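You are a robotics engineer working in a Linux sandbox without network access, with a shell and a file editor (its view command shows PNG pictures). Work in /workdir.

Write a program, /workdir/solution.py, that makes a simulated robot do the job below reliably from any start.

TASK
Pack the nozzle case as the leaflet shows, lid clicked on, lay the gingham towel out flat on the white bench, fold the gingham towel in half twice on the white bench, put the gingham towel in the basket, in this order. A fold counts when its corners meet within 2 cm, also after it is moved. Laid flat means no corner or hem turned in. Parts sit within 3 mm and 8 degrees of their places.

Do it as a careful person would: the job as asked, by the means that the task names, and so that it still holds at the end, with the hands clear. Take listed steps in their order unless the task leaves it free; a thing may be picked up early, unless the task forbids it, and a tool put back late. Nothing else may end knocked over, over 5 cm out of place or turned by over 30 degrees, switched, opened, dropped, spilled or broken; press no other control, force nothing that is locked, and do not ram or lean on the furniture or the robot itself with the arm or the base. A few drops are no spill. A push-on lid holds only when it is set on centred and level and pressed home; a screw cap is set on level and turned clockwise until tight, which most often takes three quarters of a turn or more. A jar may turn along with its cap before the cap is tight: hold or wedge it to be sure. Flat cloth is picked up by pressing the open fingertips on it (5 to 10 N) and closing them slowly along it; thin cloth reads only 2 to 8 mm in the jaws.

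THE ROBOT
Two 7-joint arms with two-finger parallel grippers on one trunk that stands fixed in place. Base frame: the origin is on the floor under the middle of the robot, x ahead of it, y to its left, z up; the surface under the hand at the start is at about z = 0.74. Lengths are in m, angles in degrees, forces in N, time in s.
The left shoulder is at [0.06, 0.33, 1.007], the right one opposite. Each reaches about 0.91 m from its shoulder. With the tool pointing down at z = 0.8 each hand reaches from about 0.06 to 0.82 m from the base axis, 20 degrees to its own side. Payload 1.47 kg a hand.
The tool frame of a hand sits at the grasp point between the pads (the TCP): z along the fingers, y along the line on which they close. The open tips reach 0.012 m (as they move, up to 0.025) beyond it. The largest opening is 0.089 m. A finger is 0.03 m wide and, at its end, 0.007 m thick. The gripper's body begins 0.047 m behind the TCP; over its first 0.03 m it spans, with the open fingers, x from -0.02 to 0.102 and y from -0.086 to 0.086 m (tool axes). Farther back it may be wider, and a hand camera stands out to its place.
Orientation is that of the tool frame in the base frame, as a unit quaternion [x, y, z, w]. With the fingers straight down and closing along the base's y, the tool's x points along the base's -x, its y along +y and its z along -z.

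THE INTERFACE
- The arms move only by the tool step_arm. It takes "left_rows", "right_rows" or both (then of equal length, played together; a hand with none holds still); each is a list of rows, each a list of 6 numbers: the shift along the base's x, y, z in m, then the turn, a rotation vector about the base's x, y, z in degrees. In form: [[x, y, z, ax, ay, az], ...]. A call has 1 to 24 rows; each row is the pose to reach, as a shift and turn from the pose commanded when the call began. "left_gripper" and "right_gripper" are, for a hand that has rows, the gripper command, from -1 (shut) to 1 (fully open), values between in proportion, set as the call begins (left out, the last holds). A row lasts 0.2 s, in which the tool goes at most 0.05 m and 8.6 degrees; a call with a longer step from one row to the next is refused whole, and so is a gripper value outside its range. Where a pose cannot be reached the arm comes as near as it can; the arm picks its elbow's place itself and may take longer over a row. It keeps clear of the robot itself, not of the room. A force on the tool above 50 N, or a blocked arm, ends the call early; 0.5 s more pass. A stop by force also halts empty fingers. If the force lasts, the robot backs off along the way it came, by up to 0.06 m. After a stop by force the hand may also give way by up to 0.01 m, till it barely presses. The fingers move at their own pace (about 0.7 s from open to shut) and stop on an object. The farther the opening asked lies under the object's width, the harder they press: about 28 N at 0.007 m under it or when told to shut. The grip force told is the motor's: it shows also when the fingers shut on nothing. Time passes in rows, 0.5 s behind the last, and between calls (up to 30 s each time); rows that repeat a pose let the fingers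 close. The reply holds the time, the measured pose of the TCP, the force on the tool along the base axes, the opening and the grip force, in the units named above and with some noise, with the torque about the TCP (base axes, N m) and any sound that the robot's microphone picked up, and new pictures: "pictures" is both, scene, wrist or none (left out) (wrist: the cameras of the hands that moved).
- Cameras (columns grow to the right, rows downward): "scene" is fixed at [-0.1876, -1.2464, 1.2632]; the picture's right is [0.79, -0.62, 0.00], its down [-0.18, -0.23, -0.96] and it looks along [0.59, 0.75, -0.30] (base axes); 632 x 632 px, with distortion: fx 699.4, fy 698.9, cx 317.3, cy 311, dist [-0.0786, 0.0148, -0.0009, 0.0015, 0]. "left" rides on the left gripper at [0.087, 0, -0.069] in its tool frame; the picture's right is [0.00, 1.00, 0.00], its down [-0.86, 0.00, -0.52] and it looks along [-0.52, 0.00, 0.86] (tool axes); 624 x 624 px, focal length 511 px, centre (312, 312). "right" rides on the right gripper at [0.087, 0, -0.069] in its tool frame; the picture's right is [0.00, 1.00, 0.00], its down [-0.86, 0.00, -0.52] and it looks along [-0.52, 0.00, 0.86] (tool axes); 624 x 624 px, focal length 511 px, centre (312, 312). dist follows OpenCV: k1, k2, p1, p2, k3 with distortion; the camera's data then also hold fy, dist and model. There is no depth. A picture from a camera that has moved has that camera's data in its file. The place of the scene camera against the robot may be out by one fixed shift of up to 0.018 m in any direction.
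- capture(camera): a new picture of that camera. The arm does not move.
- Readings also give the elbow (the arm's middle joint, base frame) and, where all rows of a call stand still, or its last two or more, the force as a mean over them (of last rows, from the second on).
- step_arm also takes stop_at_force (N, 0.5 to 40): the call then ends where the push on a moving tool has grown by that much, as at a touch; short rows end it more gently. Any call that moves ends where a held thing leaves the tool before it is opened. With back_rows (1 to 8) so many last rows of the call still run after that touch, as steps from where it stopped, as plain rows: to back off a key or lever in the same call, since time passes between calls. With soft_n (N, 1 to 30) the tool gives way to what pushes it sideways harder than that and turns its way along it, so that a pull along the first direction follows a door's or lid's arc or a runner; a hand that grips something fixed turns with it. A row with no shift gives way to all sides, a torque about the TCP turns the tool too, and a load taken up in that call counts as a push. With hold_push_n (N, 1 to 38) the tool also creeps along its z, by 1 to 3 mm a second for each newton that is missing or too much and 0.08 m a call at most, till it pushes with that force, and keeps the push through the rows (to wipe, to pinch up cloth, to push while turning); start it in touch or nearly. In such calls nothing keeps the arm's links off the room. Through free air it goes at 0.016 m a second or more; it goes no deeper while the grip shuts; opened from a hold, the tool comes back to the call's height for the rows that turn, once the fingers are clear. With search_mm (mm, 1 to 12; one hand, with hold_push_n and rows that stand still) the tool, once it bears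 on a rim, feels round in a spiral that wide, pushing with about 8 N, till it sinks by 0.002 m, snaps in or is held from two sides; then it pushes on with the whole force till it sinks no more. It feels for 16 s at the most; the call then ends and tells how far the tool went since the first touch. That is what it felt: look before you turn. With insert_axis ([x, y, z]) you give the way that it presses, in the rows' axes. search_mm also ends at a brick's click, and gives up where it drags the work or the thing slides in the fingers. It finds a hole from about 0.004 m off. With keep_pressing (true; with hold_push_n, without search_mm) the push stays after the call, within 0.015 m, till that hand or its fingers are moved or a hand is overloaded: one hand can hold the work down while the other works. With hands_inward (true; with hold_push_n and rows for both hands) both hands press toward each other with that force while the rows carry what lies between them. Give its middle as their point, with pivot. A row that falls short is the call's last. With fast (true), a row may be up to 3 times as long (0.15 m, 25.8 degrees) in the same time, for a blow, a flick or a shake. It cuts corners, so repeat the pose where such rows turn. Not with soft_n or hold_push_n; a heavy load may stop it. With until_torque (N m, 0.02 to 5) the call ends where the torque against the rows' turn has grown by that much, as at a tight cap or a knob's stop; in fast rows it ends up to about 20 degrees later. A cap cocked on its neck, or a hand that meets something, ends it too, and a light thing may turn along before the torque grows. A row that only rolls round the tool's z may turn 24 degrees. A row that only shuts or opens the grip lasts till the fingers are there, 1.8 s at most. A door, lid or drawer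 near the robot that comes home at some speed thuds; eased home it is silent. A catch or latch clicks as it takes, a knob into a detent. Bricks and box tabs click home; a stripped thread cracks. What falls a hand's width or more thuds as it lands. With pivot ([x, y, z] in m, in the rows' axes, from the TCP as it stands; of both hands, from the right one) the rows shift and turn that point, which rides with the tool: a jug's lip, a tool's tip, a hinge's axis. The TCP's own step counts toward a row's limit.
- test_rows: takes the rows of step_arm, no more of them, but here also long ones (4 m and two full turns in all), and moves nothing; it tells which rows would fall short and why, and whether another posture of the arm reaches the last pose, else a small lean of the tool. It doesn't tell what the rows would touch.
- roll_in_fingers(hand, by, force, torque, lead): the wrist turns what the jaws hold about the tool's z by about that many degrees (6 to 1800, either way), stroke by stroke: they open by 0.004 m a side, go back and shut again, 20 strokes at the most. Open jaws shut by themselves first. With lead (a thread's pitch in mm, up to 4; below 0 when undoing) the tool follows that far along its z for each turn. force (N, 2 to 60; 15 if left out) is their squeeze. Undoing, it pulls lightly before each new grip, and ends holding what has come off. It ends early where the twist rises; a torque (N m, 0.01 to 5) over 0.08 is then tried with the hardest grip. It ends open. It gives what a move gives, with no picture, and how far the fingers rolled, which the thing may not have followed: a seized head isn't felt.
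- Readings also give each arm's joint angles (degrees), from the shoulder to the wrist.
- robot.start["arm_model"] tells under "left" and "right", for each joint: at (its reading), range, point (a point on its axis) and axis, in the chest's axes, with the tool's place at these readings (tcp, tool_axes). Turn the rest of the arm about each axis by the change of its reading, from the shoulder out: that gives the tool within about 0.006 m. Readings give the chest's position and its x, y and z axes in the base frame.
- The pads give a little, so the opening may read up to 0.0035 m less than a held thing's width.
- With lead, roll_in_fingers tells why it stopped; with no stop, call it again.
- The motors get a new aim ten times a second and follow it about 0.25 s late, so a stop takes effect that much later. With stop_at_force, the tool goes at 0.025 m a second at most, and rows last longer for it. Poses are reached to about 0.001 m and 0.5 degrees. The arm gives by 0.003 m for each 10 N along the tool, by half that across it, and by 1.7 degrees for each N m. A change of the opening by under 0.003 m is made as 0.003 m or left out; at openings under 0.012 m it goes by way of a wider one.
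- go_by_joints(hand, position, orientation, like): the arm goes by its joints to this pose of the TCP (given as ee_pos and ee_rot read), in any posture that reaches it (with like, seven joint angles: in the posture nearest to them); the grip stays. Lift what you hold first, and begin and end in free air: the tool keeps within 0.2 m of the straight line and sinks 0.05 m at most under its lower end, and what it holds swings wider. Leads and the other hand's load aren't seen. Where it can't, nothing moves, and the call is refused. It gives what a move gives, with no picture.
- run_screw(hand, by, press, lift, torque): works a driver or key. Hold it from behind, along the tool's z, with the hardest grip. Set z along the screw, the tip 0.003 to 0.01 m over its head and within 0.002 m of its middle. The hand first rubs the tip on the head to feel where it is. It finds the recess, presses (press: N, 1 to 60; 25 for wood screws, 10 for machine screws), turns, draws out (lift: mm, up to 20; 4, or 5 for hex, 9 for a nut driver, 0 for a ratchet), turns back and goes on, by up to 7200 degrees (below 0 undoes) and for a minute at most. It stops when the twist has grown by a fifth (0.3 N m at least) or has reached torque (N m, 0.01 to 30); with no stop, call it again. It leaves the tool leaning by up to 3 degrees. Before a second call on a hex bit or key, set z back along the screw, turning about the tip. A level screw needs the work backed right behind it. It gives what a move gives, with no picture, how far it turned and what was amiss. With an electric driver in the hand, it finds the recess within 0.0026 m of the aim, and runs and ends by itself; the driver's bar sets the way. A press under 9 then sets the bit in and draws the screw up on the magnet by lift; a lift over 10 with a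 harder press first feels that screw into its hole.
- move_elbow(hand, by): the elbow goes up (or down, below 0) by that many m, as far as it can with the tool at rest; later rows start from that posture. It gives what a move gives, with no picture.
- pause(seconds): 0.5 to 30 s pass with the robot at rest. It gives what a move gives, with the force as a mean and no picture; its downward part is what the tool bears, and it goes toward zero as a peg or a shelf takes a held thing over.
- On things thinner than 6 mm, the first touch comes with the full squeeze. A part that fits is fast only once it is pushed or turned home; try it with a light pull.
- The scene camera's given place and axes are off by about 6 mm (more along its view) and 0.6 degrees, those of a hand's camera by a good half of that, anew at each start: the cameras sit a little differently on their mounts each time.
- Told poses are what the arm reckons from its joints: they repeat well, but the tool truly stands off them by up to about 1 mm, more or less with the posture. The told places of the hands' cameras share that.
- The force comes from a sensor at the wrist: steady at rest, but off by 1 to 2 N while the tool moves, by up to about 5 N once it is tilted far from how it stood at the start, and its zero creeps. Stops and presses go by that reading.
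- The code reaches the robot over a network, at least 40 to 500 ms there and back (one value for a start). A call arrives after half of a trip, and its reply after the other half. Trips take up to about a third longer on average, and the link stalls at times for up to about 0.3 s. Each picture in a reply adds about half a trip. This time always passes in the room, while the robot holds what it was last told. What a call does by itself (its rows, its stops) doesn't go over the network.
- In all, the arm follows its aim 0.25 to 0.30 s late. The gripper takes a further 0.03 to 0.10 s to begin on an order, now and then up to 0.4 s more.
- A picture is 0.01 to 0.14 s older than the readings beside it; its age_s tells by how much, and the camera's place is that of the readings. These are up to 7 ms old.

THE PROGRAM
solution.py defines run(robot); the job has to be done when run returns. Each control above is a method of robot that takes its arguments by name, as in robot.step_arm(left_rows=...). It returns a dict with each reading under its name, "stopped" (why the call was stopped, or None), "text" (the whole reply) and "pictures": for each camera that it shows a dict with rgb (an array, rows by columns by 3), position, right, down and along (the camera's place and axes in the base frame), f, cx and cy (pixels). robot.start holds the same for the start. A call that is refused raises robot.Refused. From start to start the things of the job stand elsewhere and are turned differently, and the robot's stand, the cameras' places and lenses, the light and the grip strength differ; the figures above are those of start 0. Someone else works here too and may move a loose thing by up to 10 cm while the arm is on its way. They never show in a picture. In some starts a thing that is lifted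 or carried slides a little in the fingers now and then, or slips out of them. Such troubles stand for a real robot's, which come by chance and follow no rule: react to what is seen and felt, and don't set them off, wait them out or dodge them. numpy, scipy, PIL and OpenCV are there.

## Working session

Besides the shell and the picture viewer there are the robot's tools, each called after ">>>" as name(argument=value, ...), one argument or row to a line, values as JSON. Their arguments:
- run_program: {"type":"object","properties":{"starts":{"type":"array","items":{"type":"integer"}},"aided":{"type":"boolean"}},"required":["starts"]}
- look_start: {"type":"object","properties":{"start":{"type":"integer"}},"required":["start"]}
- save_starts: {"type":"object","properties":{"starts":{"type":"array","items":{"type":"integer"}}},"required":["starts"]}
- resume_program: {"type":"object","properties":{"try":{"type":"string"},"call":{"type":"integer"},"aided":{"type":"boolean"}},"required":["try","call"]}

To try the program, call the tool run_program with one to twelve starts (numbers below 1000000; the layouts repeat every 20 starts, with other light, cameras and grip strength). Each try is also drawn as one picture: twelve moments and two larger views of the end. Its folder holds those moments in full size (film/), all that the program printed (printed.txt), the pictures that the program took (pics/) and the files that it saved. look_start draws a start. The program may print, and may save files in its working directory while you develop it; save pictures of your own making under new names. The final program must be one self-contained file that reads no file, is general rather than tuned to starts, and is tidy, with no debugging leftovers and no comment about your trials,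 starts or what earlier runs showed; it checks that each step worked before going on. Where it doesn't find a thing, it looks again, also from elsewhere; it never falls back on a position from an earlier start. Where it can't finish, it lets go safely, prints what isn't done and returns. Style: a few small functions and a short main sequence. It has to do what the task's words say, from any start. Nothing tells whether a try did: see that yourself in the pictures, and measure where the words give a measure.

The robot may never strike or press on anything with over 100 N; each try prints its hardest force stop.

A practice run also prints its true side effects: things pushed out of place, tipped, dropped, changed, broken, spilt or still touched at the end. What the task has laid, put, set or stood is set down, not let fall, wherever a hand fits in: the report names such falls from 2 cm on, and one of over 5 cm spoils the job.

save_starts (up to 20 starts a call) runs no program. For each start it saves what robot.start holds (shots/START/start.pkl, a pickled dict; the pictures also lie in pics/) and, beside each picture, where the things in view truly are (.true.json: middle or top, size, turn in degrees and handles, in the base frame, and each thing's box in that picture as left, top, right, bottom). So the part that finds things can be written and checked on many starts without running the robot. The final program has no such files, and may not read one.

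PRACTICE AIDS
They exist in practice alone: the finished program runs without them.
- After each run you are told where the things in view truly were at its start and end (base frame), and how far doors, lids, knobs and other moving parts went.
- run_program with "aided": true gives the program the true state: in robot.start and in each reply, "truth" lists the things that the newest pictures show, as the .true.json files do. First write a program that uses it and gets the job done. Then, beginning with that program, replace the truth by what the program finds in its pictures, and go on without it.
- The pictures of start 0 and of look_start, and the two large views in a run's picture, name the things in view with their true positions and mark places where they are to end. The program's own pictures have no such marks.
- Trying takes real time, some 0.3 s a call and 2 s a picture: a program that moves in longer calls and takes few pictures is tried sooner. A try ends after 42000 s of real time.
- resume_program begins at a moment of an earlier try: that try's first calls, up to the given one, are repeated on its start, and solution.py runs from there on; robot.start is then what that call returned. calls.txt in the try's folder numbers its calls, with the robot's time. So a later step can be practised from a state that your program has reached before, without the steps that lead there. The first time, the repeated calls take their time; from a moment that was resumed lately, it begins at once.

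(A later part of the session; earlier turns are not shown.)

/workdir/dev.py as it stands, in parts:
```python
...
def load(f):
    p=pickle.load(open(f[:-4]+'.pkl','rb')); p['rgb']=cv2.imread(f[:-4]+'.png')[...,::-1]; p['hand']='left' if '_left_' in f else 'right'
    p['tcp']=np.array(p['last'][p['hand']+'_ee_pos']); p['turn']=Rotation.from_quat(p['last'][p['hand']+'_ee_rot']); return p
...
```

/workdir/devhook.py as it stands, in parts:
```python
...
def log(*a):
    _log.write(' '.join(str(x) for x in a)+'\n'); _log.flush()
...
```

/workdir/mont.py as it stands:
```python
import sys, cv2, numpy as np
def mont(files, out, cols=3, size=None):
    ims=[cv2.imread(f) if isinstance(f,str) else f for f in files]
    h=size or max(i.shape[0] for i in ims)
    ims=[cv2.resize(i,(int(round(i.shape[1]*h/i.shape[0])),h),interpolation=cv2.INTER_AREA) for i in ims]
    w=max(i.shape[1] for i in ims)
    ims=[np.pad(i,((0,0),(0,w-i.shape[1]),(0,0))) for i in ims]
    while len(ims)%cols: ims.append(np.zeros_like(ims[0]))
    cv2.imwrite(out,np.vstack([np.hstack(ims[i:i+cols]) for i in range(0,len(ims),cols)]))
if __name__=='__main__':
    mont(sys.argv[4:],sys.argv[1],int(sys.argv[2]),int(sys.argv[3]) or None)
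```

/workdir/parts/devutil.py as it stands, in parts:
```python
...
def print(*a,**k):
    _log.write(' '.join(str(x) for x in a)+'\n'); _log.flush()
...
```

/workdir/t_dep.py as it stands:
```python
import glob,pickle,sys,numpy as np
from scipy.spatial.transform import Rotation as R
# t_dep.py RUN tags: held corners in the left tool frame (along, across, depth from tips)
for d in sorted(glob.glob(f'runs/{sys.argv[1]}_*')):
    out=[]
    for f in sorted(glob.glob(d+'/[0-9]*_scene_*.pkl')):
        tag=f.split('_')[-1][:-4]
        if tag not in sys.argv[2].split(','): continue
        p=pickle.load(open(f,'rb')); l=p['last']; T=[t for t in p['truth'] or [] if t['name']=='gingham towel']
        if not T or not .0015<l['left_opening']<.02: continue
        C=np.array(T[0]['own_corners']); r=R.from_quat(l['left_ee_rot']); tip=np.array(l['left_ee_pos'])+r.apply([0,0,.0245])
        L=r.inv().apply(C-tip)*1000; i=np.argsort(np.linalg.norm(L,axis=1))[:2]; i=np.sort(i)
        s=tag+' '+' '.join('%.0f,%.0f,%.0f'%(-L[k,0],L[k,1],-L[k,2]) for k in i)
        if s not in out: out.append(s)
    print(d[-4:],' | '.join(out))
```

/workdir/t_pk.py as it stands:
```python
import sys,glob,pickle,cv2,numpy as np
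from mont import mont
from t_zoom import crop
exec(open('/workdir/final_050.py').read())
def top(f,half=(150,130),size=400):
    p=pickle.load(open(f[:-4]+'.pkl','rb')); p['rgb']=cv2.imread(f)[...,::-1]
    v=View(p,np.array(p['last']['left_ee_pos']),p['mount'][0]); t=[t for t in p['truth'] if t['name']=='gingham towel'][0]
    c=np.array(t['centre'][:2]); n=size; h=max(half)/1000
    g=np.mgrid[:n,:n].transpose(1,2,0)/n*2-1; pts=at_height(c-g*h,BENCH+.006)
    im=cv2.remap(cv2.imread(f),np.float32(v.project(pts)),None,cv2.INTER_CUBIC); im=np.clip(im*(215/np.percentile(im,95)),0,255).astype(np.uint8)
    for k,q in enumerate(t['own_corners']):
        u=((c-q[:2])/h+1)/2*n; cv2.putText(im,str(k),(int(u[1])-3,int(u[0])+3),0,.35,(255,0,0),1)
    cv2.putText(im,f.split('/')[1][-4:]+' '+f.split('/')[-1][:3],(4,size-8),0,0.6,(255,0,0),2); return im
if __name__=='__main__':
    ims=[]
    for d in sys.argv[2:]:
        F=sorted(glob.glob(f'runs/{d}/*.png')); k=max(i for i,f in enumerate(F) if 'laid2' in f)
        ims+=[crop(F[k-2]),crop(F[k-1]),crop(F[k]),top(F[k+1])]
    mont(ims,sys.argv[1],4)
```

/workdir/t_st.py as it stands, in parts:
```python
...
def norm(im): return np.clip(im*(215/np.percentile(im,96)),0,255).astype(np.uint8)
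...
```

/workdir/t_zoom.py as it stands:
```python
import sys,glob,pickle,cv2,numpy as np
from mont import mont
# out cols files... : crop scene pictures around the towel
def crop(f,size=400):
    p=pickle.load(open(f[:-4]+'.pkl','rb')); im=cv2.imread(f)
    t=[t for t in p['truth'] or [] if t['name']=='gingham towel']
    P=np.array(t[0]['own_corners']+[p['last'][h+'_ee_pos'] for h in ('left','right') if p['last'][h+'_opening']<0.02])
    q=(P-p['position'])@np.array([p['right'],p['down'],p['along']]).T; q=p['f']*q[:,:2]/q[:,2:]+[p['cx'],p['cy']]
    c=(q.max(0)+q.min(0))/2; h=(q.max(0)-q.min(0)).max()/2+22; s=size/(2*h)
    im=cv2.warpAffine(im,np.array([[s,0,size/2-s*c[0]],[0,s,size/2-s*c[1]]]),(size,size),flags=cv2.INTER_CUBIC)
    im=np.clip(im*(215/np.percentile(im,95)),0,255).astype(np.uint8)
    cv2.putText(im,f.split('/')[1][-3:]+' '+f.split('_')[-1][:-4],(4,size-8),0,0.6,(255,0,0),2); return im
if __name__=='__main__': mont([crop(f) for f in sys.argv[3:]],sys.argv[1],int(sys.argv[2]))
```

>>> run_program(
  starts=[1600,1601,1602,1603,1604,1606,1607,1610,1613,1614,1615,1619],
  aided=true,
)

```text
start 1600: the program ran to its end; ended at 394 s after 220 calls; force stops 0; side effects: none; picture: runs/090_start1600/film.png
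truly, at the start (base frame, m): nozzle case middle [0.501, -0.333, 0.76], turned -76.0 degrees; large piping nozzle middle [0.403, -0.29, 0.764], turned -76.0 degrees; large piping nozzle middle [0.35, -0.348, 0.764], turned -76.0 degrees; large piping nozzle middle [0.424, -0.374, 0.764], turned -76.0 degrees; large piping nozzle middle [0.371, -0.431, 0.764], turned -76.0 degrees; small piping nozzle middle [0.34, -0.306, 0.759], turned -76.0 degrees; small piping nozzle middle [0.413, -0.332, 0.759], turned -76.0 degrees; small piping nozzle middle [0.361, -0.39, 0.759], turned -76.0 degrees; small piping nozzle middle [0.434, -0.416, 0.759], turned -76.0 degrees; nozzle case lid middle [0.584, -0.312, 0.769], turned -76.0 degrees; gingham towel middle [0.454, 0.023, 0.762], its own corners [[0.441, 0.048, 0.741], [0.523, -0.1, 0.745], [0.374, -0.082, 0.741], [0.417, 0.193, 0.761]], 21% lying open; white bench top [0.596, 0.045, 0.74], turned -90.0 degrees; nozzle leaflet middle [0.783, 0.086, 0.873], turned -85.0 degrees
truly, at the end (base frame, m): nozzle case middle [0.501, -0.333, 0.76], turned -76.0 degrees; large piping nozzle middle [0.403, -0.29, 0.764], turned -76.0 degrees; large piping nozzle middle [0.35, -0.348, 0.764], turned -76.0 degrees; large piping nozzle middle [0.424, -0.374, 0.764], turned -76.0 degrees; large piping nozzle middle [0.371, -0.431, 0.764], turned -76.0 degrees; small piping nozzle middle [0.34, -0.306, 0.759], turned -76.0 degrees; small piping nozzle middle [0.413, -0.332, 0.759], turned -76.0 degrees; small piping nozzle middle [0.361, -0.39, 0.759], turned -76.0 degrees; small piping nozzle middle [0.434, -0.416, 0.759], turned -76.0 degrees; nozzle case lid middle [0.584, -0.312, 0.769], turned -76.0 degrees; gingham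 towel middle [0.417, 0.471, 0.754], its own corners [[0.505, 0.388, 0.746], [0.515, 0.407, 0.75], [0.504, 0.407, 0.746], [0.508, 0.411, 0.747]], 23% lying open; white bench top [0.596, 0.045, 0.74], turned -90.0 degrees; basket top [0.434, 0.471, 0.745], turned -93.0 degrees; draining tray middle [0.462, -0.342, 0.744], turned -76.0 degrees; basket middle [0.434, 0.471, 0.762], turned -93.0 degrees; nozzle leaflet middle [0.783, 0.086, 0.873], turned -85.0 degrees
The case is packed and shut, and the towel lies folded in the basket.

start 1601: the program ran to its end; ended at 369 s after 205 calls; force stops 0; side effects: none; picture: runs/090_start1601/film.png
truly, at the start (base frame, m): nozzle case middle [0.554, -0.339, 0.76], turned -91.0 degrees; large piping nozzle middle [0.471, -0.272, 0.764], turned -91.0 degrees; large piping nozzle middle [0.405, -0.314, 0.764], turned -91.0 degrees; large piping nozzle middle [0.469, -0.358, 0.764], turned -91.0 degrees; large piping nozzle middle [0.402, -0.4, 0.764], turned -91.0 degrees; small piping nozzle middle [0.406, -0.271, 0.759], turned -91.0 degrees; small piping nozzle middle [0.47, -0.315, 0.759], turned -91.0 degrees; small piping nozzle middle [0.404, -0.357, 0.759], turned -91.0 degrees; small piping nozzle middle [0.467, -0.401, 0.759], turned -91.0 degrees; nozzle case lid middle [0.639, -0.341, 0.769], turned -91.0 degrees; gingham towel middle [0.504, 0.023, 0.762], its own corners [[0.491, 0.047, 0.741], [0.573, -0.1, 0.745], [0.424, -0.082, 0.741], [0.467, 0.193, 0.761]], 21% lying open; white bench top [0.646, 0.045, 0.74], turned -90.0 degrees; draining tray middle [0.514, -0.338, 0.744], turned -91.0 degrees
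truly, at the end (base frame, m): nozzle case middle [0.554, -0.339, 0.76], turned -91.0 degrees; large piping nozzle middle [0.471, -0.272, 0.764], turned -91.0 degrees; large piping nozzle middle [0.405, -0.314, 0.764], turned -91.0 degrees; large piping nozzle middle [0.469, -0.358, 0.764], turned -91.0 degrees; large piping nozzle middle [0.402, -0.4, 0.764], turned -91.0 degrees; small piping nozzle middle [0.406, -0.271, 0.759], turned -91.0 degrees; small piping nozzle middle [0.47, -0.315, 0.759], turned -91.0 degrees; small piping nozzle middle [0.404, -0.357, 0.759], turned -91.0 degrees; small piping nozzle middle [0.467, -0.401, 0.759], turned -91.0 degrees; nozzle case lid middle [0.639, -0.341, 0.769], turned -91.0 degrees; gingham towel middle [0.491, 0.459, 0.749], its own corners [[0.604, 0.381, 0.75], [0.604, 0.39, 0.752], [0.603, 0.385, 0.746], [0.605, 0.384, 0.749]], 26% lying open; white bench top [0.646, 0.045, 0.74], turned -90.0 degrees; basket top [0.504, 0.457, 0.745], turned -90.0 degrees; draining tray middle [0.514, -0.338, 0.744], turned -91.0 degrees; basket middle [0.504, 0.457, 0.762], turned -90.0 degrees
The case is packed and shut, and the towel lies folded in the basket.

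start 1602: the program ran to its end; ended at 460 s after 253 calls; force stops 0; side effects: none; picture: runs/090_start1602/film.png
truly, at the start (base frame, m): nozzle case middle [0.555, -0.355, 0.76], turned -86.0 degrees; large piping nozzle middle [0.465, -0.297, 0.764], turned -86.0 degrees; large piping nozzle middle [0.403, -0.344, 0.764], turned -86.0 degrees; large piping nozzle middle [0.471, -0.382, 0.764], turned -86.0 degrees; large piping nozzle middle [0.41, -0.43, 0.764], turned -86.0 degrees; small piping nozzle middle [0.4, -0.301, 0.759], turned -86.0 degrees; small piping nozzle middle [0.468, -0.339, 0.759], turned -86.0 degrees; small piping nozzle middle [0.406, -0.387, 0.759], turned -86.0 degrees; small piping nozzle middle [0.474, -0.425, 0.759], turned -86.0 degrees; nozzle case lid middle [0.639, -0.349, 0.769], turned -86.0 degrees; gingham towel middle [0.504, 0.023, 0.762], its own corners [[0.491, 0.048, 0.741], [0.573, -0.1, 0.745], [0.424, -0.082, 0.741], [0.467, 0.193, 0.761]], 21% lying open; white bench top [0.646, 0.045, 0.74], turned -90.0 degrees; draining tray middle [0.515, -0.358, 0.744], turned -86.0 degrees; nozzle leaflet middle [0.851, 0.082, 0.873], turned -89.0 degrees
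truly, at the end (base frame, m): nozzle case middle [0.555, -0.355, 0.76], turned -86.0 degrees; large piping nozzle middle [0.425, -0.314, 0.764], turned -85.0 degrees; large piping nozzle middle [0.403, -0.344, 0.764], turned -86.0 degrees; large piping nozzle middle [0.471, -0.382, 0.764], turned -86.0 degrees; large piping nozzle middle [0.41, -0.43, 0.764], turned -86.0 degrees; small piping nozzle middle [0.4, -0.301, 0.759], turned -86.0 degrees; small piping nozzle middle [0.468, -0.339, 0.759], turned -86.0 degrees; small piping nozzle middle [0.406, -0.387, 0.759], turned -86.0 degrees; small piping nozzle middle [0.474, -0.425, 0.759], turned -86.0 degrees; nozzle case lid middle [0.639, -0.349, 0.769], turned -86.0 degrees; gingham towel middle [0.472, 0.403, 0.75], its own corners [[0.595, 0.334, 0.747], [0.594, 0.351, 0.748], [0.595, 0.366, 0.751], [0.596, 0.368, 0.753]], 27% lying open; white bench top [0.646, 0.045, 0.74], turned -90.0 degrees; basket top [0.489, 0.397, 0.745], turned -79.0 degrees; draining tray middle [0.515, -0.358, 0.744], turned -86.0 degrees; basket middle [0.489, 0.397, 0.762], turned -79.0 degrees; nozzle leaflet middle [0.851, 0.082, 0.873], turned -89.0 degrees
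The case is packed and shut, and the towel lies folded in the basket.

start 1603: the program ran to its end; ended at 541 s after 325 calls; force stops 0; side effects: nz towel is still touched; picture: runs/090_start1603/film.png
truly, at the start (base frame, m): nozzle case middle [0.501, -0.38, 0.76], turned -90.0 degrees; large piping nozzle middle [0.416, -0.316, 0.764], turned -90.0 degrees; large piping nozzle middle [0.351, -0.359, 0.764], turned -90.0 degrees; large piping nozzle middle [0.416, -0.402, 0.764], turned -90.0 degrees; large piping nozzle middle [0.351, -0.445, 0.764], turned -90.0 degrees; small piping nozzle middle [0.351, -0.316, 0.759], turned -90.0 degrees; small piping nozzle middle [0.416, -0.359, 0.759], turned -90.0 degrees; small piping nozzle middle [0.351, -0.402, 0.759], turned -90.0 degrees; small piping nozzle middle [0.416, -0.445, 0.759], turned -90.0 degrees; nozzle case lid middle [0.586, -0.38, 0.769], turned -90.0 degrees; gingham towel middle [0.454, -0.027, 0.762], its own corners [[0.441, -0.003, 0.741], [0.523, -0.15, 0.745], [0.374, -0.132, 0.741], [0.417, 0.143, 0.761]], 21% lying open; white bench top [0.596, -0.005, 0.74], turned -90.0 degrees; draining tray middle [0.461, -0.38, 0.744], turned -90.0 degrees; nozzle leaflet middle [0.792, 0.028, 0.873], turned -95.0 degrees
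truly, at the end (base frame, m): nozzle case middle [0.501, -0.38, 0.76], turned -90.0 degrees; large piping nozzle middle [0.416, -0.316, 0.764], turned -90.0 degrees; large piping nozzle middle [0.351, -0.359, 0.764], turned -90.0 degrees; large piping nozzle middle [0.416, -0.402, 0.764], turned -90.0 degrees; large piping nozzle middle [0.351, -0.445, 0.764], turned -90.0 degrees; small piping nozzle middle [0.351, -0.316, 0.759], turned -90.0 degrees; small piping nozzle middle [0.416, -0.359, 0.759], turned -90.0 degrees; small piping nozzle middle [0.351, -0.402, 0.759], turned -90.0 degrees; small piping nozzle middle [0.416, -0.445, 0.759], turned -90.0 degrees; nozzle case lid middle [0.586, -0.38, 0.769], turned -90.0 degrees; gingham towel middle [0.431, 0.428, 0.757], its own corners [[0.544, 0.37, 0.746], [0.545, 0.377, 0.749], [0.546, 0.394, 0.748], [0.545, 0.387, 0.748]], 20% lying open; white bench top [0.596, -0.005, 0.74], turned -90.0 degrees; basket middle [0.452, 0.423, 0.762], turned -82.0 degrees; purple t-shirt middle [0.779, 0.4, 0.776], its own corners (two of the hem, then the upper outer ends) [[0.787, 0.321, 0.745], [0.777, 0.393, 0.745], [0.877, 0.452, 0.745], [0.705, 0.343, 0.745]], the middle of its top edge [0.801, 0.485, 0.749], 20% lying open; washing tub middle [0.789, 0.398, 0.782], turned 2.0 degrees; draining tray middle [0.461, -0.38, 0.744], turned -90.0 degrees
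timeout

start 1604: the program ran to its end; ended at 382 s after 250 calls; force stops 0; side effects: none; picture: runs/090_start1604/film.png
truly, at the start (base frame, m): nozzle case middle [0.503, -0.43, 0.76], turned -88.0 degrees; large piping nozzle middle [0.416, -0.369, 0.764], turned -88.0 degrees; large piping nozzle middle [0.353, -0.414, 0.764], turned -88.0 degrees; large piping nozzle middle [0.419, -0.455, 0.764], turned -88.0 degrees; large piping nozzle middle [0.356, -0.5, 0.764], turned -88.0 degrees; small piping nozzle middle [0.351, -0.371, 0.759], turned -88.0 degrees; small piping nozzle middle [0.418, -0.412, 0.759], turned -88.0 degrees; small piping nozzle middle [0.354, -0.457, 0.759], turned -88.0 degrees; small piping nozzle middle [0.421, -0.498, 0.759], turned -88.0 degrees; nozzle case lid middle [0.588, -0.427, 0.769], turned -88.0 degrees; gingham towel middle [0.454, -0.077, 0.762], its own corners [[0.441, -0.053, 0.741], [0.523, -0.2, 0.745], [0.374, -0.182, 0.741], [0.417, 0.093, 0.761]], 21% lying open; white bench top [0.596, -0.055, 0.74], turned -90.0 degrees; basket top [0.484, 0.351, 0.745], turned -87.0 degrees; draining tray middle [0.463, -0.432, 0.744], turned -88.0 degrees; nozzle leaflet middle [0.756, -0.03, 0.873], turned -81.0 degrees
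truly, at the end (base frame, m): nozzle case middle [0.503, -0.43, 0.76], turned -88.0 degrees; large piping nozzle middle [0.416, -0.369, 0.764], turned -88.0 degrees; large piping nozzle middle [0.353, -0.414, 0.764], turned -88.0 degrees; large piping nozzle middle [0.419, -0.455, 0.764], turned -88.0 degrees; large piping nozzle middle [0.356, -0.5, 0.764], turned -88.0 degrees; small piping nozzle middle [0.351, -0.371, 0.759], turned -88.0 degrees; small piping nozzle middle [0.418, -0.412, 0.759], turned -88.0 degrees; small piping nozzle middle [0.354, -0.457, 0.759], turned -88.0 degrees; small piping nozzle middle [0.421, -0.498, 0.759], turned -88.0 degrees; nozzle case lid middle [0.588, -0.427, 0.769], turned -88.0 degrees; gingham towel middle [0.475, 0.332, 0.75], its own corners [[0.577, 0.25, 0.761], [0.588, 0.272, 0.766], [0.586, 0.252, 0.751], [0.592, 0.262, 0.753]], 26% lying open; white bench top [0.596, -0.055, 0.74], turned -90.0 degrees; basket top [0.484, 0.351, 0.745], turned -87.0 degrees; nozzle leaflet middle [0.756, -0.03, 0.873], turned -81.0 degrees; draining tray middle [0.463, -0.432, 0.744], turned -88.0 degrees; basket middle [0.484, 0.351, 0.762], turned -87.0 degrees
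The case is packed and shut, and the towel lies folded in the basket.

start 1606: the program ran to its end; ended at 416 s after 252 calls; force stops 0; side effects: none; picture: runs/090_start1606/film.png
truly, at the start (base frame, m): nozzle case middle [0.503, -0.208, 0.76], turned -94.0 degrees; large piping nozzle middle [0.423, -0.138, 0.764], turned -94.0 degrees; large piping nozzle middle [0.355, -0.177, 0.764], turned -94.0 degrees; large piping nozzle middle [0.417, -0.224, 0.764], turned -94.0 degrees; large piping nozzle middle [0.35, -0.263, 0.764], turned -94.0 degrees; small piping nozzle middle [0.358, -0.134, 0.759], turned -94.0 degrees; small piping nozzle middle [0.42, -0.181, 0.759], turned -94.0 degrees; small piping nozzle middle [0.415, -0.267, 0.759], turned -94.0 degrees; nozzle case lid middle [0.588, -0.213, 0.769], turned -94.0 degrees; gingham towel middle [0.454, 0.123, 0.762], its own corners [[0.441, 0.147, 0.741], [0.523, 0.0, 0.745], [0.374, 0.018, 0.741], [0.417, 0.293, 0.761]], 21% lying open; white bench top [0.596, 0.145, 0.74], turned -90.0 degrees; basket top [0.476, 0.564, 0.745], turned -90.0 degrees; draining tray middle [0.464, -0.205, 0.744], turned -94.0 degrees; nozzle leaflet middle [0.773, 0.165, 0.873], turned -100.0 degrees
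truly, at the end (base frame, m): nozzle case middle [0.503, -0.208, 0.76], turned -94.0 degrees; large piping nozzle middle [0.423, -0.138, 0.764], turned -94.0 degrees; large piping nozzle middle [0.355, -0.177, 0.764], turned -94.0 degrees; large piping nozzle middle [0.417, -0.224, 0.764], turned -94.0 degrees; large piping nozzle middle [0.35, -0.263, 0.764], turned -94.0 degrees; small piping nozzle middle [0.358, -0.134, 0.759], turned -94.0 degrees; small piping nozzle middle [0.42, -0.181, 0.759], turned -94.0 degrees; small piping nozzle middle [0.352, -0.22, 0.759], turned -94.0 degrees; small piping nozzle middle [0.415, -0.267, 0.759], turned -94.0 degrees; nozzle case lid middle [0.588, -0.213, 0.769], turned -94.0 degrees; gingham towel middle [0.467, 0.568, 0.75], its own corners [[0.567, 0.497, 0.746], [0.577, 0.507, 0.747], [0.573, 0.474, 0.752], [0.58, 0.496, 0.756]], 27% lying open; basket top [0.476, 0.564, 0.745], turned -90.0 degrees; draining tray middle [0.464, -0.205, 0.744], turned -94.0 degrees; basket middle [0.476, 0.564, 0.762], turned -90.0 degrees
The case is packed and shut, and the towel lies folded in the basket.

start 1607: the program ran to its end; ended at 379 s after 223 calls; force stops 0; side effects: none; picture: runs/090_start1607/film.png
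truly, at the start (base frame, m): nozzle case middle [0.501, -0.234, 0.76], turned -92.0 degrees; large piping nozzle middle [0.418, -0.167, 0.764], turned -92.0 degrees; large piping nozzle middle [0.352, -0.208, 0.764], turned -92.0 degrees; large piping nozzle middle [0.415, -0.253, 0.764], turned -92.0 degrees; large piping nozzle middle [0.349, -0.294, 0.764], turned -92.0 degrees; small piping nozzle middle [0.353, -0.165, 0.759], turned -92.0 degrees; small piping nozzle middle [0.417, -0.21, 0.759], turned -92.0 degrees; small piping nozzle middle [0.35, -0.251, 0.759], turned -92.0 degrees; small piping nozzle middle [0.414, -0.296, 0.759], turned -92.0 degrees; nozzle case lid middle [0.586, -0.237, 0.769], turned -92.0 degrees; gingham towel middle [0.454, 0.123, 0.762], its own corners [[0.441, 0.147, 0.741], [0.523, 0.0, 0.745], [0.374, 0.018, 0.741], [0.417, 0.293, 0.761]], 21% lying open; white bench top [0.596, 0.145, 0.74], turned -90.0 degrees; draining tray middle [0.461, -0.233, 0.744], turned -92.0 degrees; nozzle leaflet middle [0.778, 0.161, 0.873], turned -90.0 degrees
truly, at the end (base frame, m): nozzle case middle [0.501, -0.234, 0.76], turned -92.0 degrees; large piping nozzle middle [0.418, -0.167, 0.764], turned -92.0 degrees; large piping nozzle middle [0.352, -0.208, 0.764], turned -92.0 degrees; large piping nozzle middle [0.415, -0.253, 0.764], turned -92.0 degrees; large piping nozzle middle [0.349, -0.294, 0.764], turned -92.0 degrees; small piping nozzle middle [0.353, -0.165, 0.759], turned -92.0 degrees; small piping nozzle middle [0.417, -0.21, 0.759], turned -92.0 degrees; small piping nozzle middle [0.35, -0.251, 0.759], turned -92.0 degrees; small piping nozzle middle [0.414, -0.296, 0.759], turned -92.0 degrees; nozzle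 case lid middle [0.586, -0.237, 0.769], turned -92.0 degrees; gingham towel middle [0.453, 0.52, 0.751], its own corners [[0.541, 0.423, 0.75], [0.551, 0.431, 0.75], [0.548, 0.437, 0.746], [0.545, 0.437, 0.748]], 25% lying open; white bench top [0.596, 0.145, 0.74], turned -90.0 degrees; basket top [0.471, 0.506, 0.745], turned -98.0 degrees; draining tray middle [0.461, -0.233, 0.744], turned -92.0 degrees; basket middle [0.471, 0.506, 0.762], turned -98.0 degrees; nozzle leaflet middle [0.778, 0.161, 0.873], turned -90.0 degrees
The case is packed and shut, and the towel lies folded in the basket.

start 1610: the program ran to its end; ended at 449 s after 255 calls; force stops 0; side effects: none; picture: runs/090_start1610/film.png
truly, at the start (base frame, m): nozzle case middle [0.554, -0.278, 0.76], turned -92.0 degrees; large piping nozzle middle [0.472, -0.21, 0.764], turned -92.0 degrees; large piping nozzle middle [0.405, -0.25, 0.764], turned -92.0 degrees; large piping nozzle middle [0.468, -0.296, 0.764], turned -92.0 degrees; large piping nozzle middle [0.401, -0.336, 0.764], turned -92.0 degrees; small piping nozzle middle [0.407, -0.207, 0.759], turned -92.0 degrees; small piping nozzle middle [0.47, -0.253, 0.759], turned -92.0 degrees; small piping nozzle middle [0.403, -0.293, 0.759], turned -92.0 degrees; small piping nozzle middle [0.466, -0.339, 0.759], turned -92.0 degrees; nozzle case lid middle [0.639, -0.281, 0.769], turned -92.0 degrees; gingham towel middle [0.504, 0.073, 0.762], its own corners [[0.491, 0.097, 0.741], [0.573, -0.05, 0.745], [0.424, -0.032, 0.741], [0.467, 0.243, 0.761]], 21% lying open; white bench top [0.646, 0.095, 0.74], turned -90.0 degrees; basket top [0.479, 0.448, 0.745], turned -85.0 degrees; draining tray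 middle [0.514, -0.276, 0.744], turned -92.0 degrees
truly, at the end (base frame, m): nozzle case middle [0.563, -0.281, 0.76], turned -93.0 degrees; large piping nozzle middle [0.482, -0.211, 0.764], turned -93.0 degrees; large piping nozzle middle [0.414, -0.25, 0.764], turned -93.0 degrees; large piping nozzle middle [0.477, -0.297, 0.764], turned -93.0 degrees; large piping nozzle middle [0.409, -0.336, 0.764], turned -93.0 degrees; small piping nozzle middle [0.417, -0.207, 0.759], turned -93.0 degrees; small piping nozzle middle [0.479, -0.254, 0.759], turned -93.0 degrees; small piping nozzle middle [0.412, -0.293, 0.759], turned -93.0 degrees; small piping nozzle middle [0.474, -0.34, 0.759], turned -93.0 degrees; nozzle case lid middle [0.648, -0.286, 0.769], turned -93.0 degrees; gingham towel middle [0.458, 0.458, 0.75], its own corners [[0.575, 0.392, 0.754], [0.582, 0.409, 0.751], [0.57, 0.397, 0.749], [0.571, 0.397, 0.75]], 25% lying open; white bench top [0.646, 0.095, 0.74], turned -90.0 degrees; basket top [0.479, 0.448, 0.745], turned -85.0 degrees; draining tray middle [0.523, -0.278, 0.744], turned -93.0 degrees; basket middle [0.479, 0.448, 0.762], turned -85.0 degrees; nozzle leaflet middle [0.805, 0.079, 0.873], turned -83.0 degrees
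The case is packed and shut, and the towel lies folded in the basket.

start 1613: the program ran to its end; ended at 481 s after 269 calls; force stops 0; side effects: none; picture: runs/090_start1613/film.png
truly, at the start (base frame, m): nozzle case middle [0.453, -0.385, 0.76], turned -93.0 degrees; large piping nozzle middle [0.372, -0.316, 0.764], turned -93.0 degrees; large piping nozzle middle [0.305, -0.355, 0.764], turned -93.0 degrees; large piping nozzle middle [0.367, -0.402, 0.764], turned -93.0 degrees; large piping nozzle middle [0.3, -0.441, 0.764], turned -93.0 degrees; small piping nozzle middle [0.307, -0.312, 0.759], turned -93.0 degrees; small piping nozzle middle [0.37, -0.359, 0.759], turned -93.0 degrees; small piping nozzle middle [0.302, -0.398, 0.759], turned -93.0 degrees; small piping nozzle middle [0.365, -0.445, 0.759], turned -93.0 degrees; nozzle case lid middle [0.538, -0.39, 0.769], turned -93.0 degrees; gingham towel middle [0.404, -0.027, 0.762], its own corners [[0.391, -0.002, 0.741], [0.473, -0.15, 0.745], [0.324, -0.132, 0.741], [0.367, 0.143, 0.761]], 21% lying open; white bench top [0.546, -0.005, 0.74], turned -90.0 degrees; draining tray middle [0.413, -0.383, 0.744], turned -93.0 degrees; nozzle leaflet middle [0.716, -0.041, 0.873], turned -84.0 degrees
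truly, at the end (base frame, m): nozzle case middle [0.453, -0.385, 0.76], turned -93.0 degrees; large piping nozzle middle [0.372, -0.316, 0.764], turned -93.0 degrees; large piping nozzle middle [0.305, -0.355, 0.764], turned -93.0 degrees; large piping nozzle middle [0.367, -0.402, 0.764], turned -93.0 degrees; large piping nozzle middle [0.3, -0.441, 0.764], turned -93.0 degrees; small piping nozzle middle [0.307, -0.312, 0.759], turned -93.0 degrees; small piping nozzle middle [0.37, -0.359, 0.759], turned -93.0 degrees; small piping nozzle middle [0.302, -0.398, 0.759], turned -93.0 degrees; small piping nozzle middle [0.365, -0.445, 0.759], turned -93.0 degrees; nozzle case lid middle [0.538, -0.39, 0.769], turned -93.0 degrees; gingham towel middle [0.376, 0.389, 0.751], its own corners [[0.48, 0.306, 0.747], [0.483, 0.318, 0.748], [0.486, 0.335, 0.747], [0.485, 0.329, 0.749]], 25% lying open; white bench top [0.546, -0.005, 0.74], turned -90.0 degrees; basket top [0.399, 0.371, 0.745], turned -89.0 degrees; draining tray middle [0.413, -0.383, 0.744], turned -93.0 degrees; nozzle leaflet middle [0.716, -0.041, 0.873], turned -84.0 degrees; basket middle [0.399, 0.371, 0.762], turned -89.0 degrees
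The case is packed and shut, and the towel lies folded in the basket.

start 1614: the program ran to its end; ended at 445 s after 227 calls; force stops 0; side effects: none; picture: runs/090_start1614/film.png
truly, at the start (base frame, m): nozzle case middle [0.651, -0.28, 0.76], turned -90.0 degrees; large piping nozzle middle [0.566, -0.216, 0.764], turned -90.0 degrees; large piping nozzle middle [0.501, -0.259, 0.764], turned -90.0 degrees; large piping nozzle middle [0.566, -0.302, 0.764], turned -90.0 degrees; large piping nozzle middle [0.501, -0.345, 0.764], turned -90.0 degrees; small piping nozzle middle [0.501, -0.216, 0.759], turned -90.0 degrees; small piping nozzle middle [0.566, -0.259, 0.759], turned -90.0 degrees; small piping nozzle middle [0.501, -0.302, 0.759], turned -90.0 degrees; small piping nozzle middle [0.566, -0.345, 0.759], turned -90.0 degrees; nozzle case lid middle [0.736, -0.28, 0.769], turned -90.0 degrees; gingham towel middle [0.604, 0.073, 0.762], its own corners [[0.591, 0.097, 0.741], [0.673, -0.05, 0.745], [0.524, -0.032, 0.741], [0.567, 0.243, 0.761]], 21% lying open; white bench top [0.746, 0.095, 0.74], turned -90.0 degrees; basket top [0.591, 0.497, 0.745], turned -88.0 degrees; draining tray middle [0.611, -0.28, 0.744], turned -90.0 degrees
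truly, at the end (base frame, m): nozzle case middle [0.651, -0.28, 0.76], turned -90.0 degrees; large piping nozzle middle [0.566, -0.216, 0.764], turned -90.0 degrees; large piping nozzle middle [0.501, -0.259, 0.764], turned -90.0 degrees; large piping nozzle middle [0.566, -0.302, 0.764], turned -90.0 degrees; large piping nozzle middle [0.501, -0.345, 0.764], turned -90.0 degrees; small piping nozzle middle [0.501, -0.216, 0.759], turned -90.0 degrees; small piping nozzle middle [0.566, -0.259, 0.759], turned -90.0 degrees; small piping nozzle middle [0.501, -0.302, 0.759], turned -90.0 degrees; small piping nozzle middle [0.566, -0.345, 0.759], turned -90.0 degrees; nozzle case lid middle [0.736, -0.28, 0.769], turned -90.0 degrees; gingham towel middle [0.579, 0.502, 0.75], its own corners [[0.682, 0.43, 0.746], [0.689, 0.444, 0.747], [0.687, 0.404, 0.747], [0.699, 0.437, 0.754]], 28% lying open; white bench top [0.746, 0.095, 0.74], turned -90.0 degrees; basket top [0.591, 0.497, 0.745], turned -88.0 degrees; draining tray middle [0.611, -0.28, 0.744], turned -90.0 degrees; basket middle [0.591, 0.497, 0.762], turned -88.0 degrees
The case is packed and shut, and the towel lies folded in the basket.

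start 1615: the program ran to its end; ended at 364 s after 214 calls; force stops 0; side effects: none; picture: runs/090_start1615/film.png
truly, at the start (base frame, m): nozzle case middle [0.501, -0.28, 0.76], turned -90.0 degrees; large piping nozzle middle [0.416, -0.216, 0.764], turned -90.0 degrees; large piping nozzle middle [0.351, -0.259, 0.764], turned -90.0 degrees; large piping nozzle middle [0.416, -0.302, 0.764], turned -90.0 degrees; large piping nozzle middle [0.351, -0.345, 0.764], turned -90.0 degrees; small piping nozzle middle [0.351, -0.216, 0.759], turned -90.0 degrees; small piping nozzle middle [0.416, -0.259, 0.759], turned -90.0 degrees; small piping nozzle middle [0.351, -0.302, 0.759], turned -90.0 degrees; small piping nozzle middle [0.416, -0.345, 0.759], turned -90.0 degrees; nozzle case lid middle [0.586, -0.28, 0.769], turned -90.0 degrees; gingham towel middle [0.454, 0.073, 0.762], its own corners [[0.441, 0.097, 0.741], [0.523, -0.05, 0.745], [0.374, -0.032, 0.741], [0.417, 0.243, 0.761]], 21% lying open; white bench top [0.596, 0.095, 0.74], turned -90.0 degrees; draining tray middle [0.461, -0.28, 0.744], turned -90.0 degrees; nozzle leaflet middle [0.813, 0.062, 0.873], turned -88.0 degrees; basket middle [0.471, 0.496, 0.762], turned -87.0 degrees
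truly, at the end (base frame, m): nozzle case middle [0.501, -0.28, 0.76], turned -90.0 degrees; large piping nozzle middle [0.416, -0.216, 0.764], turned -90.0 degrees; large piping nozzle middle [0.351, -0.259, 0.764], turned -90.0 degrees; large piping nozzle middle [0.416, -0.302, 0.764], turned -90.0 degrees; large piping nozzle middle [0.351, -0.345, 0.764], turned -90.0 degrees; small piping nozzle middle [0.351, -0.216, 0.759], turned -90.0 degrees; small piping nozzle middle [0.416, -0.259, 0.759], turned -90.0 degrees; small piping nozzle middle [0.351, -0.302, 0.759], turned -90.0 degrees; small piping nozzle middle [0.416, -0.345, 0.759], turned -90.0 degrees; nozzle case lid middle [0.586, -0.28, 0.769], turned -90.0 degrees; gingham towel middle [0.457, 0.517, 0.75], its own corners [[0.569, 0.438, 0.746], [0.572, 0.447, 0.751], [0.57, 0.461, 0.746], [0.57, 0.455, 0.747]], 26% lying open; white bench top [0.596, 0.095, 0.74], turned -90.0 degrees; basket top [0.471, 0.496, 0.745], turned -87.0 degrees; draining tray middle [0.461, -0.28, 0.744], turned -90.0 degrees; basket middle [0.471, 0.496, 0.762], turned -87.0 degrees; nozzle leaflet middle [0.813, 0.062, 0.873], turned -88.0 degrees
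The case is packed and shut, and the towel lies folded in the basket.

start 1619: the program ran to its end; ended at 435 s after 242 calls; force stops 0; side effects: none; picture: runs/090_start1619/film.png
truly, at the start (base frame, m): nozzle case middle [0.5, -0.282, 0.76], turned -89.0 degrees; large piping nozzle middle [0.414, -0.219, 0.764], turned -89.0 degrees; large piping nozzle middle [0.35, -0.263, 0.764], turned -89.0 degrees; large piping nozzle middle [0.416, -0.305, 0.764], turned -89.0 degrees; large piping nozzle middle [0.352, -0.349, 0.764], turned -89.0 degrees; small piping nozzle middle [0.349, -0.22, 0.759], turned -89.0 degrees; small piping nozzle middle [0.415, -0.262, 0.759], turned -89.0 degrees; small piping nozzle middle [0.351, -0.306, 0.759], turned -89.0 degrees; small piping nozzle middle [0.417, -0.348, 0.759], turned -89.0 degrees; nozzle case lid middle [0.585, -0.281, 0.769], turned -89.0 degrees; gingham towel middle [0.454, 0.073, 0.762], its own corners [[0.441, 0.097, 0.741], [0.523, -0.05, 0.745], [0.374, -0.032, 0.741], [0.417, 0.243, 0.761]], 21% lying open; white bench top [0.596, 0.095, 0.74], turned -90.0 degrees; basket top [0.451, 0.504, 0.745], turned -91.0 degrees; draining tray middle [0.46, -0.283, 0.744], turned -89.0 degrees
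truly, at the end (base frame, m): nozzle case middle [0.5, -0.282, 0.76], turned -89.0 degrees; large piping nozzle middle [0.414, -0.219, 0.764], turned -89.0 degrees; large piping nozzle middle [0.35, -0.263, 0.764], turned -89.0 degrees; large piping nozzle middle [0.416, -0.305, 0.764], turned -89.0 degrees; large piping nozzle middle [0.352, -0.349, 0.764], turned -89.0 degrees; small piping nozzle middle [0.349, -0.22, 0.759], turned -89.0 degrees; small piping nozzle middle [0.415, -0.262, 0.759], turned -89.0 degrees; small piping nozzle middle [0.351, -0.306, 0.759], turned -89.0 degrees; small piping nozzle middle [0.417, -0.348, 0.759], turned -89.0 degrees; nozzle case lid middle [0.585, -0.281, 0.769], turned -89.0 degrees; gingham towel middle [0.442, 0.508, 0.749], its own corners [[0.552, 0.427, 0.755], [0.554, 0.44, 0.753], [0.553, 0.432, 0.746], [0.556, 0.432, 0.752]], 26% lying open; white bench top [0.596, 0.095, 0.74], turned -90.0 degrees; basket top [0.451, 0.504, 0.745], turned -91.0 degrees; draining tray middle [0.46, -0.283, 0.744], turned -89.0 degrees; basket middle [0.451, 0.504, 0.762], turned -91.0 degrees; nozzle leaflet middle [0.786, 0.125, 0.873], turned -101.0 degrees
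The case is packed and shut, and the towel lies folded in the basket.
```

```bash
cd /workdir && python3 sum4.py 090 && python3 t_dep.py 090 shut
```

```text
1600 start:.21 f1:.91 n1:1 flat:1 
   once y156,158,-156,-158 x5,1,-3,-2 z2,1,1,10 Y2.8 X5.2 LAID 15/16 y-9,0,6,4 x-2,0,0,3 z6,7,1,6 cr12.4/3.6 end8.0 BASKET 23/23 y-15,4,4,8 x-3,7,-4,0 z6,10,6,7
1601 start:.21 f1:.98 n1:.99 flat:1 
   once y156,158,-159,-155 x6,-3,-2,0 z9,9,2,6 Y2.5 X4.7 LAID 11/11 y-4,7,-2,0 x0,1,-1,1 z5,7,2,4 cr4.0/2.0 end4.0 BASKET 9/9 y-4,5,0,-1 x0,0,-1,1 z10,12,6,9
1602 start:.21 f1:.95 n1:.99 flat:1 
   once y159,156,-160,-154 x5,0,-4,-1 z2,1,8,11 Y3.2 X6.5 LAID 10/10 y-4,-2,2,4 x-1,-1,0,3 z7,9,7,9 cr3.2/3.2 end3.5 BASKET 34/35 y-21,-4,11,13 x0,-1,0,1 z7,8,11,13
1603 start:.21 f1:.89 n1:.99 n-1:.98 flat:.99 
   once y157,156,-160,-153 x8,2,-4,-6 z6,5,8,22 Y2.9 X6.4 LAID 13/13 y-8,-1,4,4 x-2,-1,0,3 z8,10,7,9 cr3.2/4.1 end3.2 !TIMEOUT
1604 start:.21 f1:.91 n1:.99 flat:1 
   once y158,156,-159,-155 x4,-1,-3,1 z5,1,7,8 Y3.2 X4.8 LAID 26/27 y-11,9,-3,5 x-12,4,0,6 z14,21,6,10 cr11.2/2.4 end10.8 BASKET 25/25 y-9,13,-7,3 x-9,2,0,6 z21,26,11,13
1606 start:.21 f1:.90 n1:.99 flat:1 
   once y-162,-154,162,154 x2,4,-2,-4 z1,6,7,1 !fold_again missed a layer of the towel [pd] fold2miss:.51 
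   once y-164,-152,163,153 x8,10,-14,-4 z1,5,5,1 Y2.4 X10.8 LAID 29/29 y0,12,-16,6 x-2,2,-4,4 z1,2,9,11 cr3.6/2.8 end3.2 BASKET 33/34 y4,14,-20,2 x-7,3,-1,6 z6,7,12,16
1607 start:.21 f1:.98 n1:1 flat:1 
   once y158,157,-160,-155 x1,1,-1,0 z5,3,2,6 Y2.8 X6.0 LAID 12/12 y-6,4,0,2 x-2,4,-2,0 z11,7,2,3 cr3.6/3.6 end4.4 BASKET 16/16 y-9,-1,5,5 x-5,5,2,-1 z10,10,6,8
1610 start:.20 f1:.90 n1:.99 flat:1 
   once y158,156,-160,-156 x4,2,-6,-2 z2,1,6,10 Y3.2 X6.0 LAID 12/14 y-2,6,-4,0 x-2,4,-2,2 z16,13,5,7 cr3.6/2.7 end3.6 BASKET 18/19 y-7,10,-2,-2 x0,8,-4,-4 z14,11,9,10
1613 start:.21 f1:.90 n1:.99 flat:1 
   once y158,156,-160,-155 x6,2,-6,-1 z2,1,5,11 Y2.8 X6.9 LAID 17/17 y-10,2,2,6 x-2,2,-2,2 z5,7,4,5 cr9.7/4.1 end7.6 BASKET 30/30 y-16,-4,13,7 x-4,0,2,2 z7,8,7,9
1614 start:.21 f1:.98 n1:.99 flat:.99 
   once y-163,-152,162,153 x1,1,-1,-1 z1,2,10,1 end49.5 !fold_again missed a layer of the towel [pd] fold2miss:.50 
   once y-164,-153,163,153 x-4,-2,2,4 z2,2,10,1 Y2.5 X4.5 LAID 34/35 y-1,13,-21,10 x-3,0,-5,9 z1,3,2,10 cr3.5/2.5 end4.0 BASKET 40/40 y1,15,-25,8 x-7,0,-2,10 z6,7,7,14
1615 start:.21 f1:.91 n1:.99 flat:1 
   once y156,156,-157,-156 x6,1,-6,-2 z3,1,1,12 Y3.4 X4.9 LAID 17/18 y-10,-2,6,4 x-5,0,0,5 z7,9,1,6 cr4.2/3.4 end3.4 BASKET 23/23 y-12,-3,11,5 x-1,2,0,0 z6,11,6,7
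1619 start:.21 f1:.88 n1:.99 flat:1 
   once y158,155,-159,-154 x4,2,-5,-2 z7,5,1,14 Y3.6 X6.4 LAID 13/14 y-5,7,-3,0 x-2,2,-2,3 z14,9,1,8 cr3.6/2.0 end3.6 BASKET 13/13 y-6,7,-1,-1 x-2,0,-1,2 z15,13,6,12
1600 shut -30,0,9 -27,-2,6
1601 shut -23,1,3 -19,0,1
1602 shut -28,1,6 -27,-1,2
1603 shut -31,-0,6 -27,-1,3
1604 shut -22,-1,2 -28,0,-9
1606 shut -27,-0,5 -27,-1,-7
1607 shut -27,1,6 -29,-0,-2
1610 shut -26,0,3 -28,-0,1
1613 shut -36,3,6 -30,-1,1
1614 shut -36,-4,7 -31,-2,-9
1615 shut -28,-0,7 -27,-1,5
1619 shut -31,0,5 -27,-0,2
```

```bash
cd /workdir && cat > t_seq.py <<'E'
import glob,pickle,sys,numpy as np
# t_seq.py RUN: top-minus-bottom offset (m) and outer-minus-inner along the packet's own axis at each scene picture after the flip
for d in sorted(glob.glob(f'runs/{sys.argv[1]}_*')):
    F=sorted(glob.glob(d+'/[0-9]*_scene_*.pkl')); K=[i for i,f in enumerate(F) if f.endswith('_laid.pkl')]
    if not K: continue
    out=[]
    for f in F[K[-1]:]:
        tag=f.split('_')[-1][:-4]; p=pickle.load(open(f,'rb')); T=[t for t in p['truth'] or [] if t['name']=='gingham towel']
        if not T or tag in('pinched3','tip'): continue
        C=np.array(T[0]['own_corners'])*1000; y=C[:,1]
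        if abs(y[0]-y[1])+abs(y[2]-y[3])>60: continue
        out.append('%s %.0f(%.0f,%.0f)o%.0f'%(tag[:4],y[:2].mean()-y[2:].mean(),y[1]-y[0],y[3]-y[2],p['last']['left_opening']*1000))
    print(d[-4:],*out)
E
python3 t_seq.py 090; python3 t_seq.py 087
```

```text
1600 laid -10(9,-2)o18 crea -11(6,-4)o12 hand -10(7,-4)o12 hang -12(9,-2)o7 hang -12(19,4)o8 bask -12(19,4)o89
1601 laid 2(11,2)o18 crea 2(9,0)o4 hand 2(9,0)o4 hang 2(10,-1)o4 hang 0(7,-1)o4 bask 1(9,-1)o89
1602 laid -6(3,3)o18 crea -8(2,1)o3 hand -10(2,1)o3 hang -14(3,2)o3 hang -24(17,2)o4 bask -24(17,2)o88
1603 laid -8(7,0)o18 crea -8(6,-1)o3 hand -10(6,-1)o3 hang -12(7,0)o3 hang -17(7,-7)o3
1604 laid -2(20,8)o18 crea 0(14,6)o11 hand -0(14,7)o11 hang -1(15,7)o11 hang 4(21,10)o11 bask 4(22,10)o89
1606 laid 11(12,22)o18 crea 10(10,17)o4 hand 12(10,19)o4 hang 14(10,21)o4 hang 16(10,23)o3 bask 17(10,22)o89
1607 laid -1(10,2)o18 crea -5(6,0)o4 hand -6(7,0)o4 hang -5(9,1)o4 hang -12(7,0)o4 bask -10(8,0)o89
1610 laid 4(9,3)o18 crea -2(7,0)o4 hand -2(7,0)o4 hang -0(9,2)o4 hang -0(12,-1)o4 bask 4(17,0)o89
1613 laid -9(12,4)o18 crea -10(9,0)o10 hand -12(10,0)o10 hang -14(10,1)o8 hang -22(12,-7)o8 bask -20(12,-6)o89
1614 laid 12(14,31)o18 crea 12(11,25)o4 hand 12(13,27)o4 hang 12(13,32)o4 hang 16(14,33)o4 bask 16(14,33)o89
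1615 laid -11(8,-2)o18 crea -10(6,-4)o4 hand -12(7,-3)o3 hang -12(8,-1)o3 hang -16(9,-7)o3 bask -16(9,-6)o89
1619 laid 2(12,3)o18 crea 2(9,0)o4 hand 2(10,1)o4 hang 2(12,3)o4 hang 0(13,1)o4 bask 2(13,0)o89
1502 laid -10(13,3)o18 crea -13(12,2)o5 hand -12(14,4)o5 hang -14(16,5)o5 hang -7(22,8)o5
1504 laid 6(10,1)o18 crea 4(8,0)o4 hand 4(8,0)o4 hang 4(8,-1)o4 hang 2(8,-1)o4 bask 7(16,0)o89
1506 laid -8(15,4)o18 crea -6(7,0)o4 crea -3(2,-2)o5
1510 laid -14(8,2)o18 crea -14(6,1)o3 hand -16(7,2)o3 hang -16(8,2)o3 hang -24(13,2)o4 bask -24(14,2)o89
1511 laid -10(7,0)o18 crea -10(4,-1)o4
1512 laid -0(8,-1)o18 crea -2(5,-1)o4 hand -2(6,-2)o4 hang -2(7,-2)o4 hang -2(6,-5)o4 bask 1(12,-4)o88
1514 laid 6(13,22)o18 crea 3(10,14)o4 hand 4(11,18)o4 hang 10(12,21)o4 hang 18(14,27)o4 bask 16(14,28)o88
1516 laid 2(12,5)o18 crea -2(8,1)o4 hand -2(9,2)o4 hang -1(10,2)o4 hang 1(9,1)o4 bask 3(13,1)o89
1517 laid -4(9,2)o18 crea -5(6,2)o4
1518 laid -2(3,-4)o18 crea -3(2,-4)o10 hand -6(4,-4)o3 hang -6(5,-3)o3 hang 0(7,-3)o4 bask -1(7,-3)o89
```

```bash
cd /workdir && cat > t_mv.py <<'E'
import glob,pickle,numpy as np,sys
from scipy.spatial.transform import Rotation as R
def C(f): return np.array([t for t in pickle.load(open(f,'rb'))['truth'] if t['name']=='gingham towel'][0]['own_corners'])*1000
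for d in sorted(glob.glob(f'runs/{sys.argv[1]}_*')):
    F=glob.glob(d+'/w*_placed.pk')
    if not F: continue
    q=pickle.load(open(sorted(F)[-1],'rb')); p=q['tcp']; r=R.from_euler("ZYX",[p[3],-p[4],p[5]],degrees=True)*R.from_quat([0,1,0,0]); tip=(p[:3]+r.apply([0,0,.0245]))*1000
    a=C(sorted(glob.glob(d+'/[0-9]*_scene_x.pkl'))[-1]); b=C(sorted(glob.glob(d+'/[0-9]*_scene_laid.pkl'))[-1]); lo=np.argsort(a[:,2])[:2]; hi=np.sort(np.argsort(a[:,2])[2:])
    W=[l for l in open(d+'/log.txt') if l.startswith('STATE fold2 ')][0].split(']')[0][13:]
    print(d[-4:],'moved',(b-a)[lo,:2].mean(0).round(),'tip-look',(tip-np.r_[a[lo,:2].mean(0),740]).round(),'top-tip',(b[hi,1]-tip[1]).round(),'m %.0f'%(b[hi,1].mean()-b[lo,1].mean()),'yaw %.0f'%p[3],W)
E
python3 t_mv.py 090; python3 t_mv.py 087; python3 - <<'E'
import cv2,glob,numpy as np
from t_st import norm
from t_pk import top
rows=[]
for s in (1600,1615,1619):
    d=f'runs/090_start{s}'; F=[glob.glob(d+f'/w*_{t}.png')[-1] for t in ('placed','placedX')]
    see=sorted(glob.glob(d+'/w*_see.png'))[-2]
    L=sorted(glob.glob(d+'/[0-9]*_*.png')); k=max(i for i,f in enumerate(L) if 'scene_laid.' in f)
    t=[f for f in L[k:] if '_left_' in f][0]
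    rows.append(np.hstack([cv2.resize(norm(cv2.imread(f)[130:560,97:527]),(330,330),interpolation=cv2.INTER_AREA) for f in [see]+F]+[top(t,size=330)]))
cv2.imwrite('v/a.png',np.vstack(rows))
E
```

```text
1600 moved [-3. -7.] tip-look [-27.  15.  16.] top-tip [-36. -27.] m -10 yaw 173 154, 228, 152, 244
1601 moved [-4. -2.] tip-look [-23.  18.  17.] top-tip [-23. -12.] m 2 yaw 171 147, 237, 159, 240
1602 moved [ 0. -2.] tip-look [-25.  17.  18.] top-tip [-26. -23.] m -6 yaw 175 150, 234, 144, 242
1603 moved [ 1. -6.] tip-look [-25.  14.  15.] top-tip [-32. -25.] m -8 yaw 174 155, 235, 149, 243
1604 moved [ 0. -2.] tip-look [-25.  19.  16.] top-tip [-32. -12.] m -2 yaw 174 144, 225, 163, 243
1606 moved [0. 0.] tip-look [-26.   9.  17.] top-tip [-31.  -9.] m -11 yaw 181 149, 226, 171, 240
1607 moved [ 0. -4.] tip-look [-24.  18.  17.] top-tip [-27. -17.] m -1 yaw 174 153, 227, 151, 246
1610 moved [-0. -4.] tip-look [-24.  17.  17.] top-tip [-21. -12.] m 4 yaw 173 150, 234, 155, 240
1613 moved [ 1. -2.] tip-look [-26.  17.  17.] top-tip [-34. -22.] m -9 yaw 175 150, 231, 157, 244
1614 moved [ 0. -4.] tip-look [-27.   6.  18.] top-tip [-37.  -6.] m -12 yaw 173 154, 215, 174, 238
1615 moved [ 2. -2.] tip-look [-24.  15.  17.] top-tip [-32. -24.] m -11 yaw 174 152, 231, 150, 242
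1619 moved [-0. -4.] tip-look [-24.  18.  17.] top-tip [-26. -14.] m 2 yaw 173 151, 239, 144, 239
1502 moved [-0. -4.] tip-look [-25.   8.  17.] top-tip [-28. -15.] m -10 yaw 174 149, 231, 159, 245
1504 moved [-2. -4.] tip-look [-29.   8.  17.] top-tip [-12.  -2.] m 6 yaw 174 151, 237, 151, 238
1506 moved [-1. -4.] tip-look [-24.  11.  17.] top-tip [-32. -17.] m -8 yaw 172 151, 217, 158, 243
1510 moved [-0. -4.] tip-look [-26.   7.  18.] top-tip [-28. -20.] m -14 yaw 174 157, 231, 165, 230
1511 moved [-4. -5.] tip-look [-26.   7.  16.] top-tip [-26. -19.] m -10 yaw 172 148, 233, 152, 243
1512 moved [-1. -8.] tip-look [-26.   8.  16.] top-tip [-21. -13.] m -0 yaw 173 150, 233, 157, 241
1514 moved [1. 1.] tip-look [-29.   1.  17.] top-tip [-17.   5.] m -6 yaw 172 139, 241, 149, 241
1516 moved [ -4. -10.] tip-look [-25.   8.  17.] top-tip [-23. -11.] m 2 yaw 173 149, 235, 158, 239
1517 moved [-2. -6.] tip-look [-27.   8.  17.] top-tip [-23. -14.] m -4 yaw 172 149, 233, 152, 243
1518 moved [-1. -4.] tip-look [-27.   8.  17.] top-tip [-16. -13.] m -2 yaw 170 155, 231, 144, 242
```

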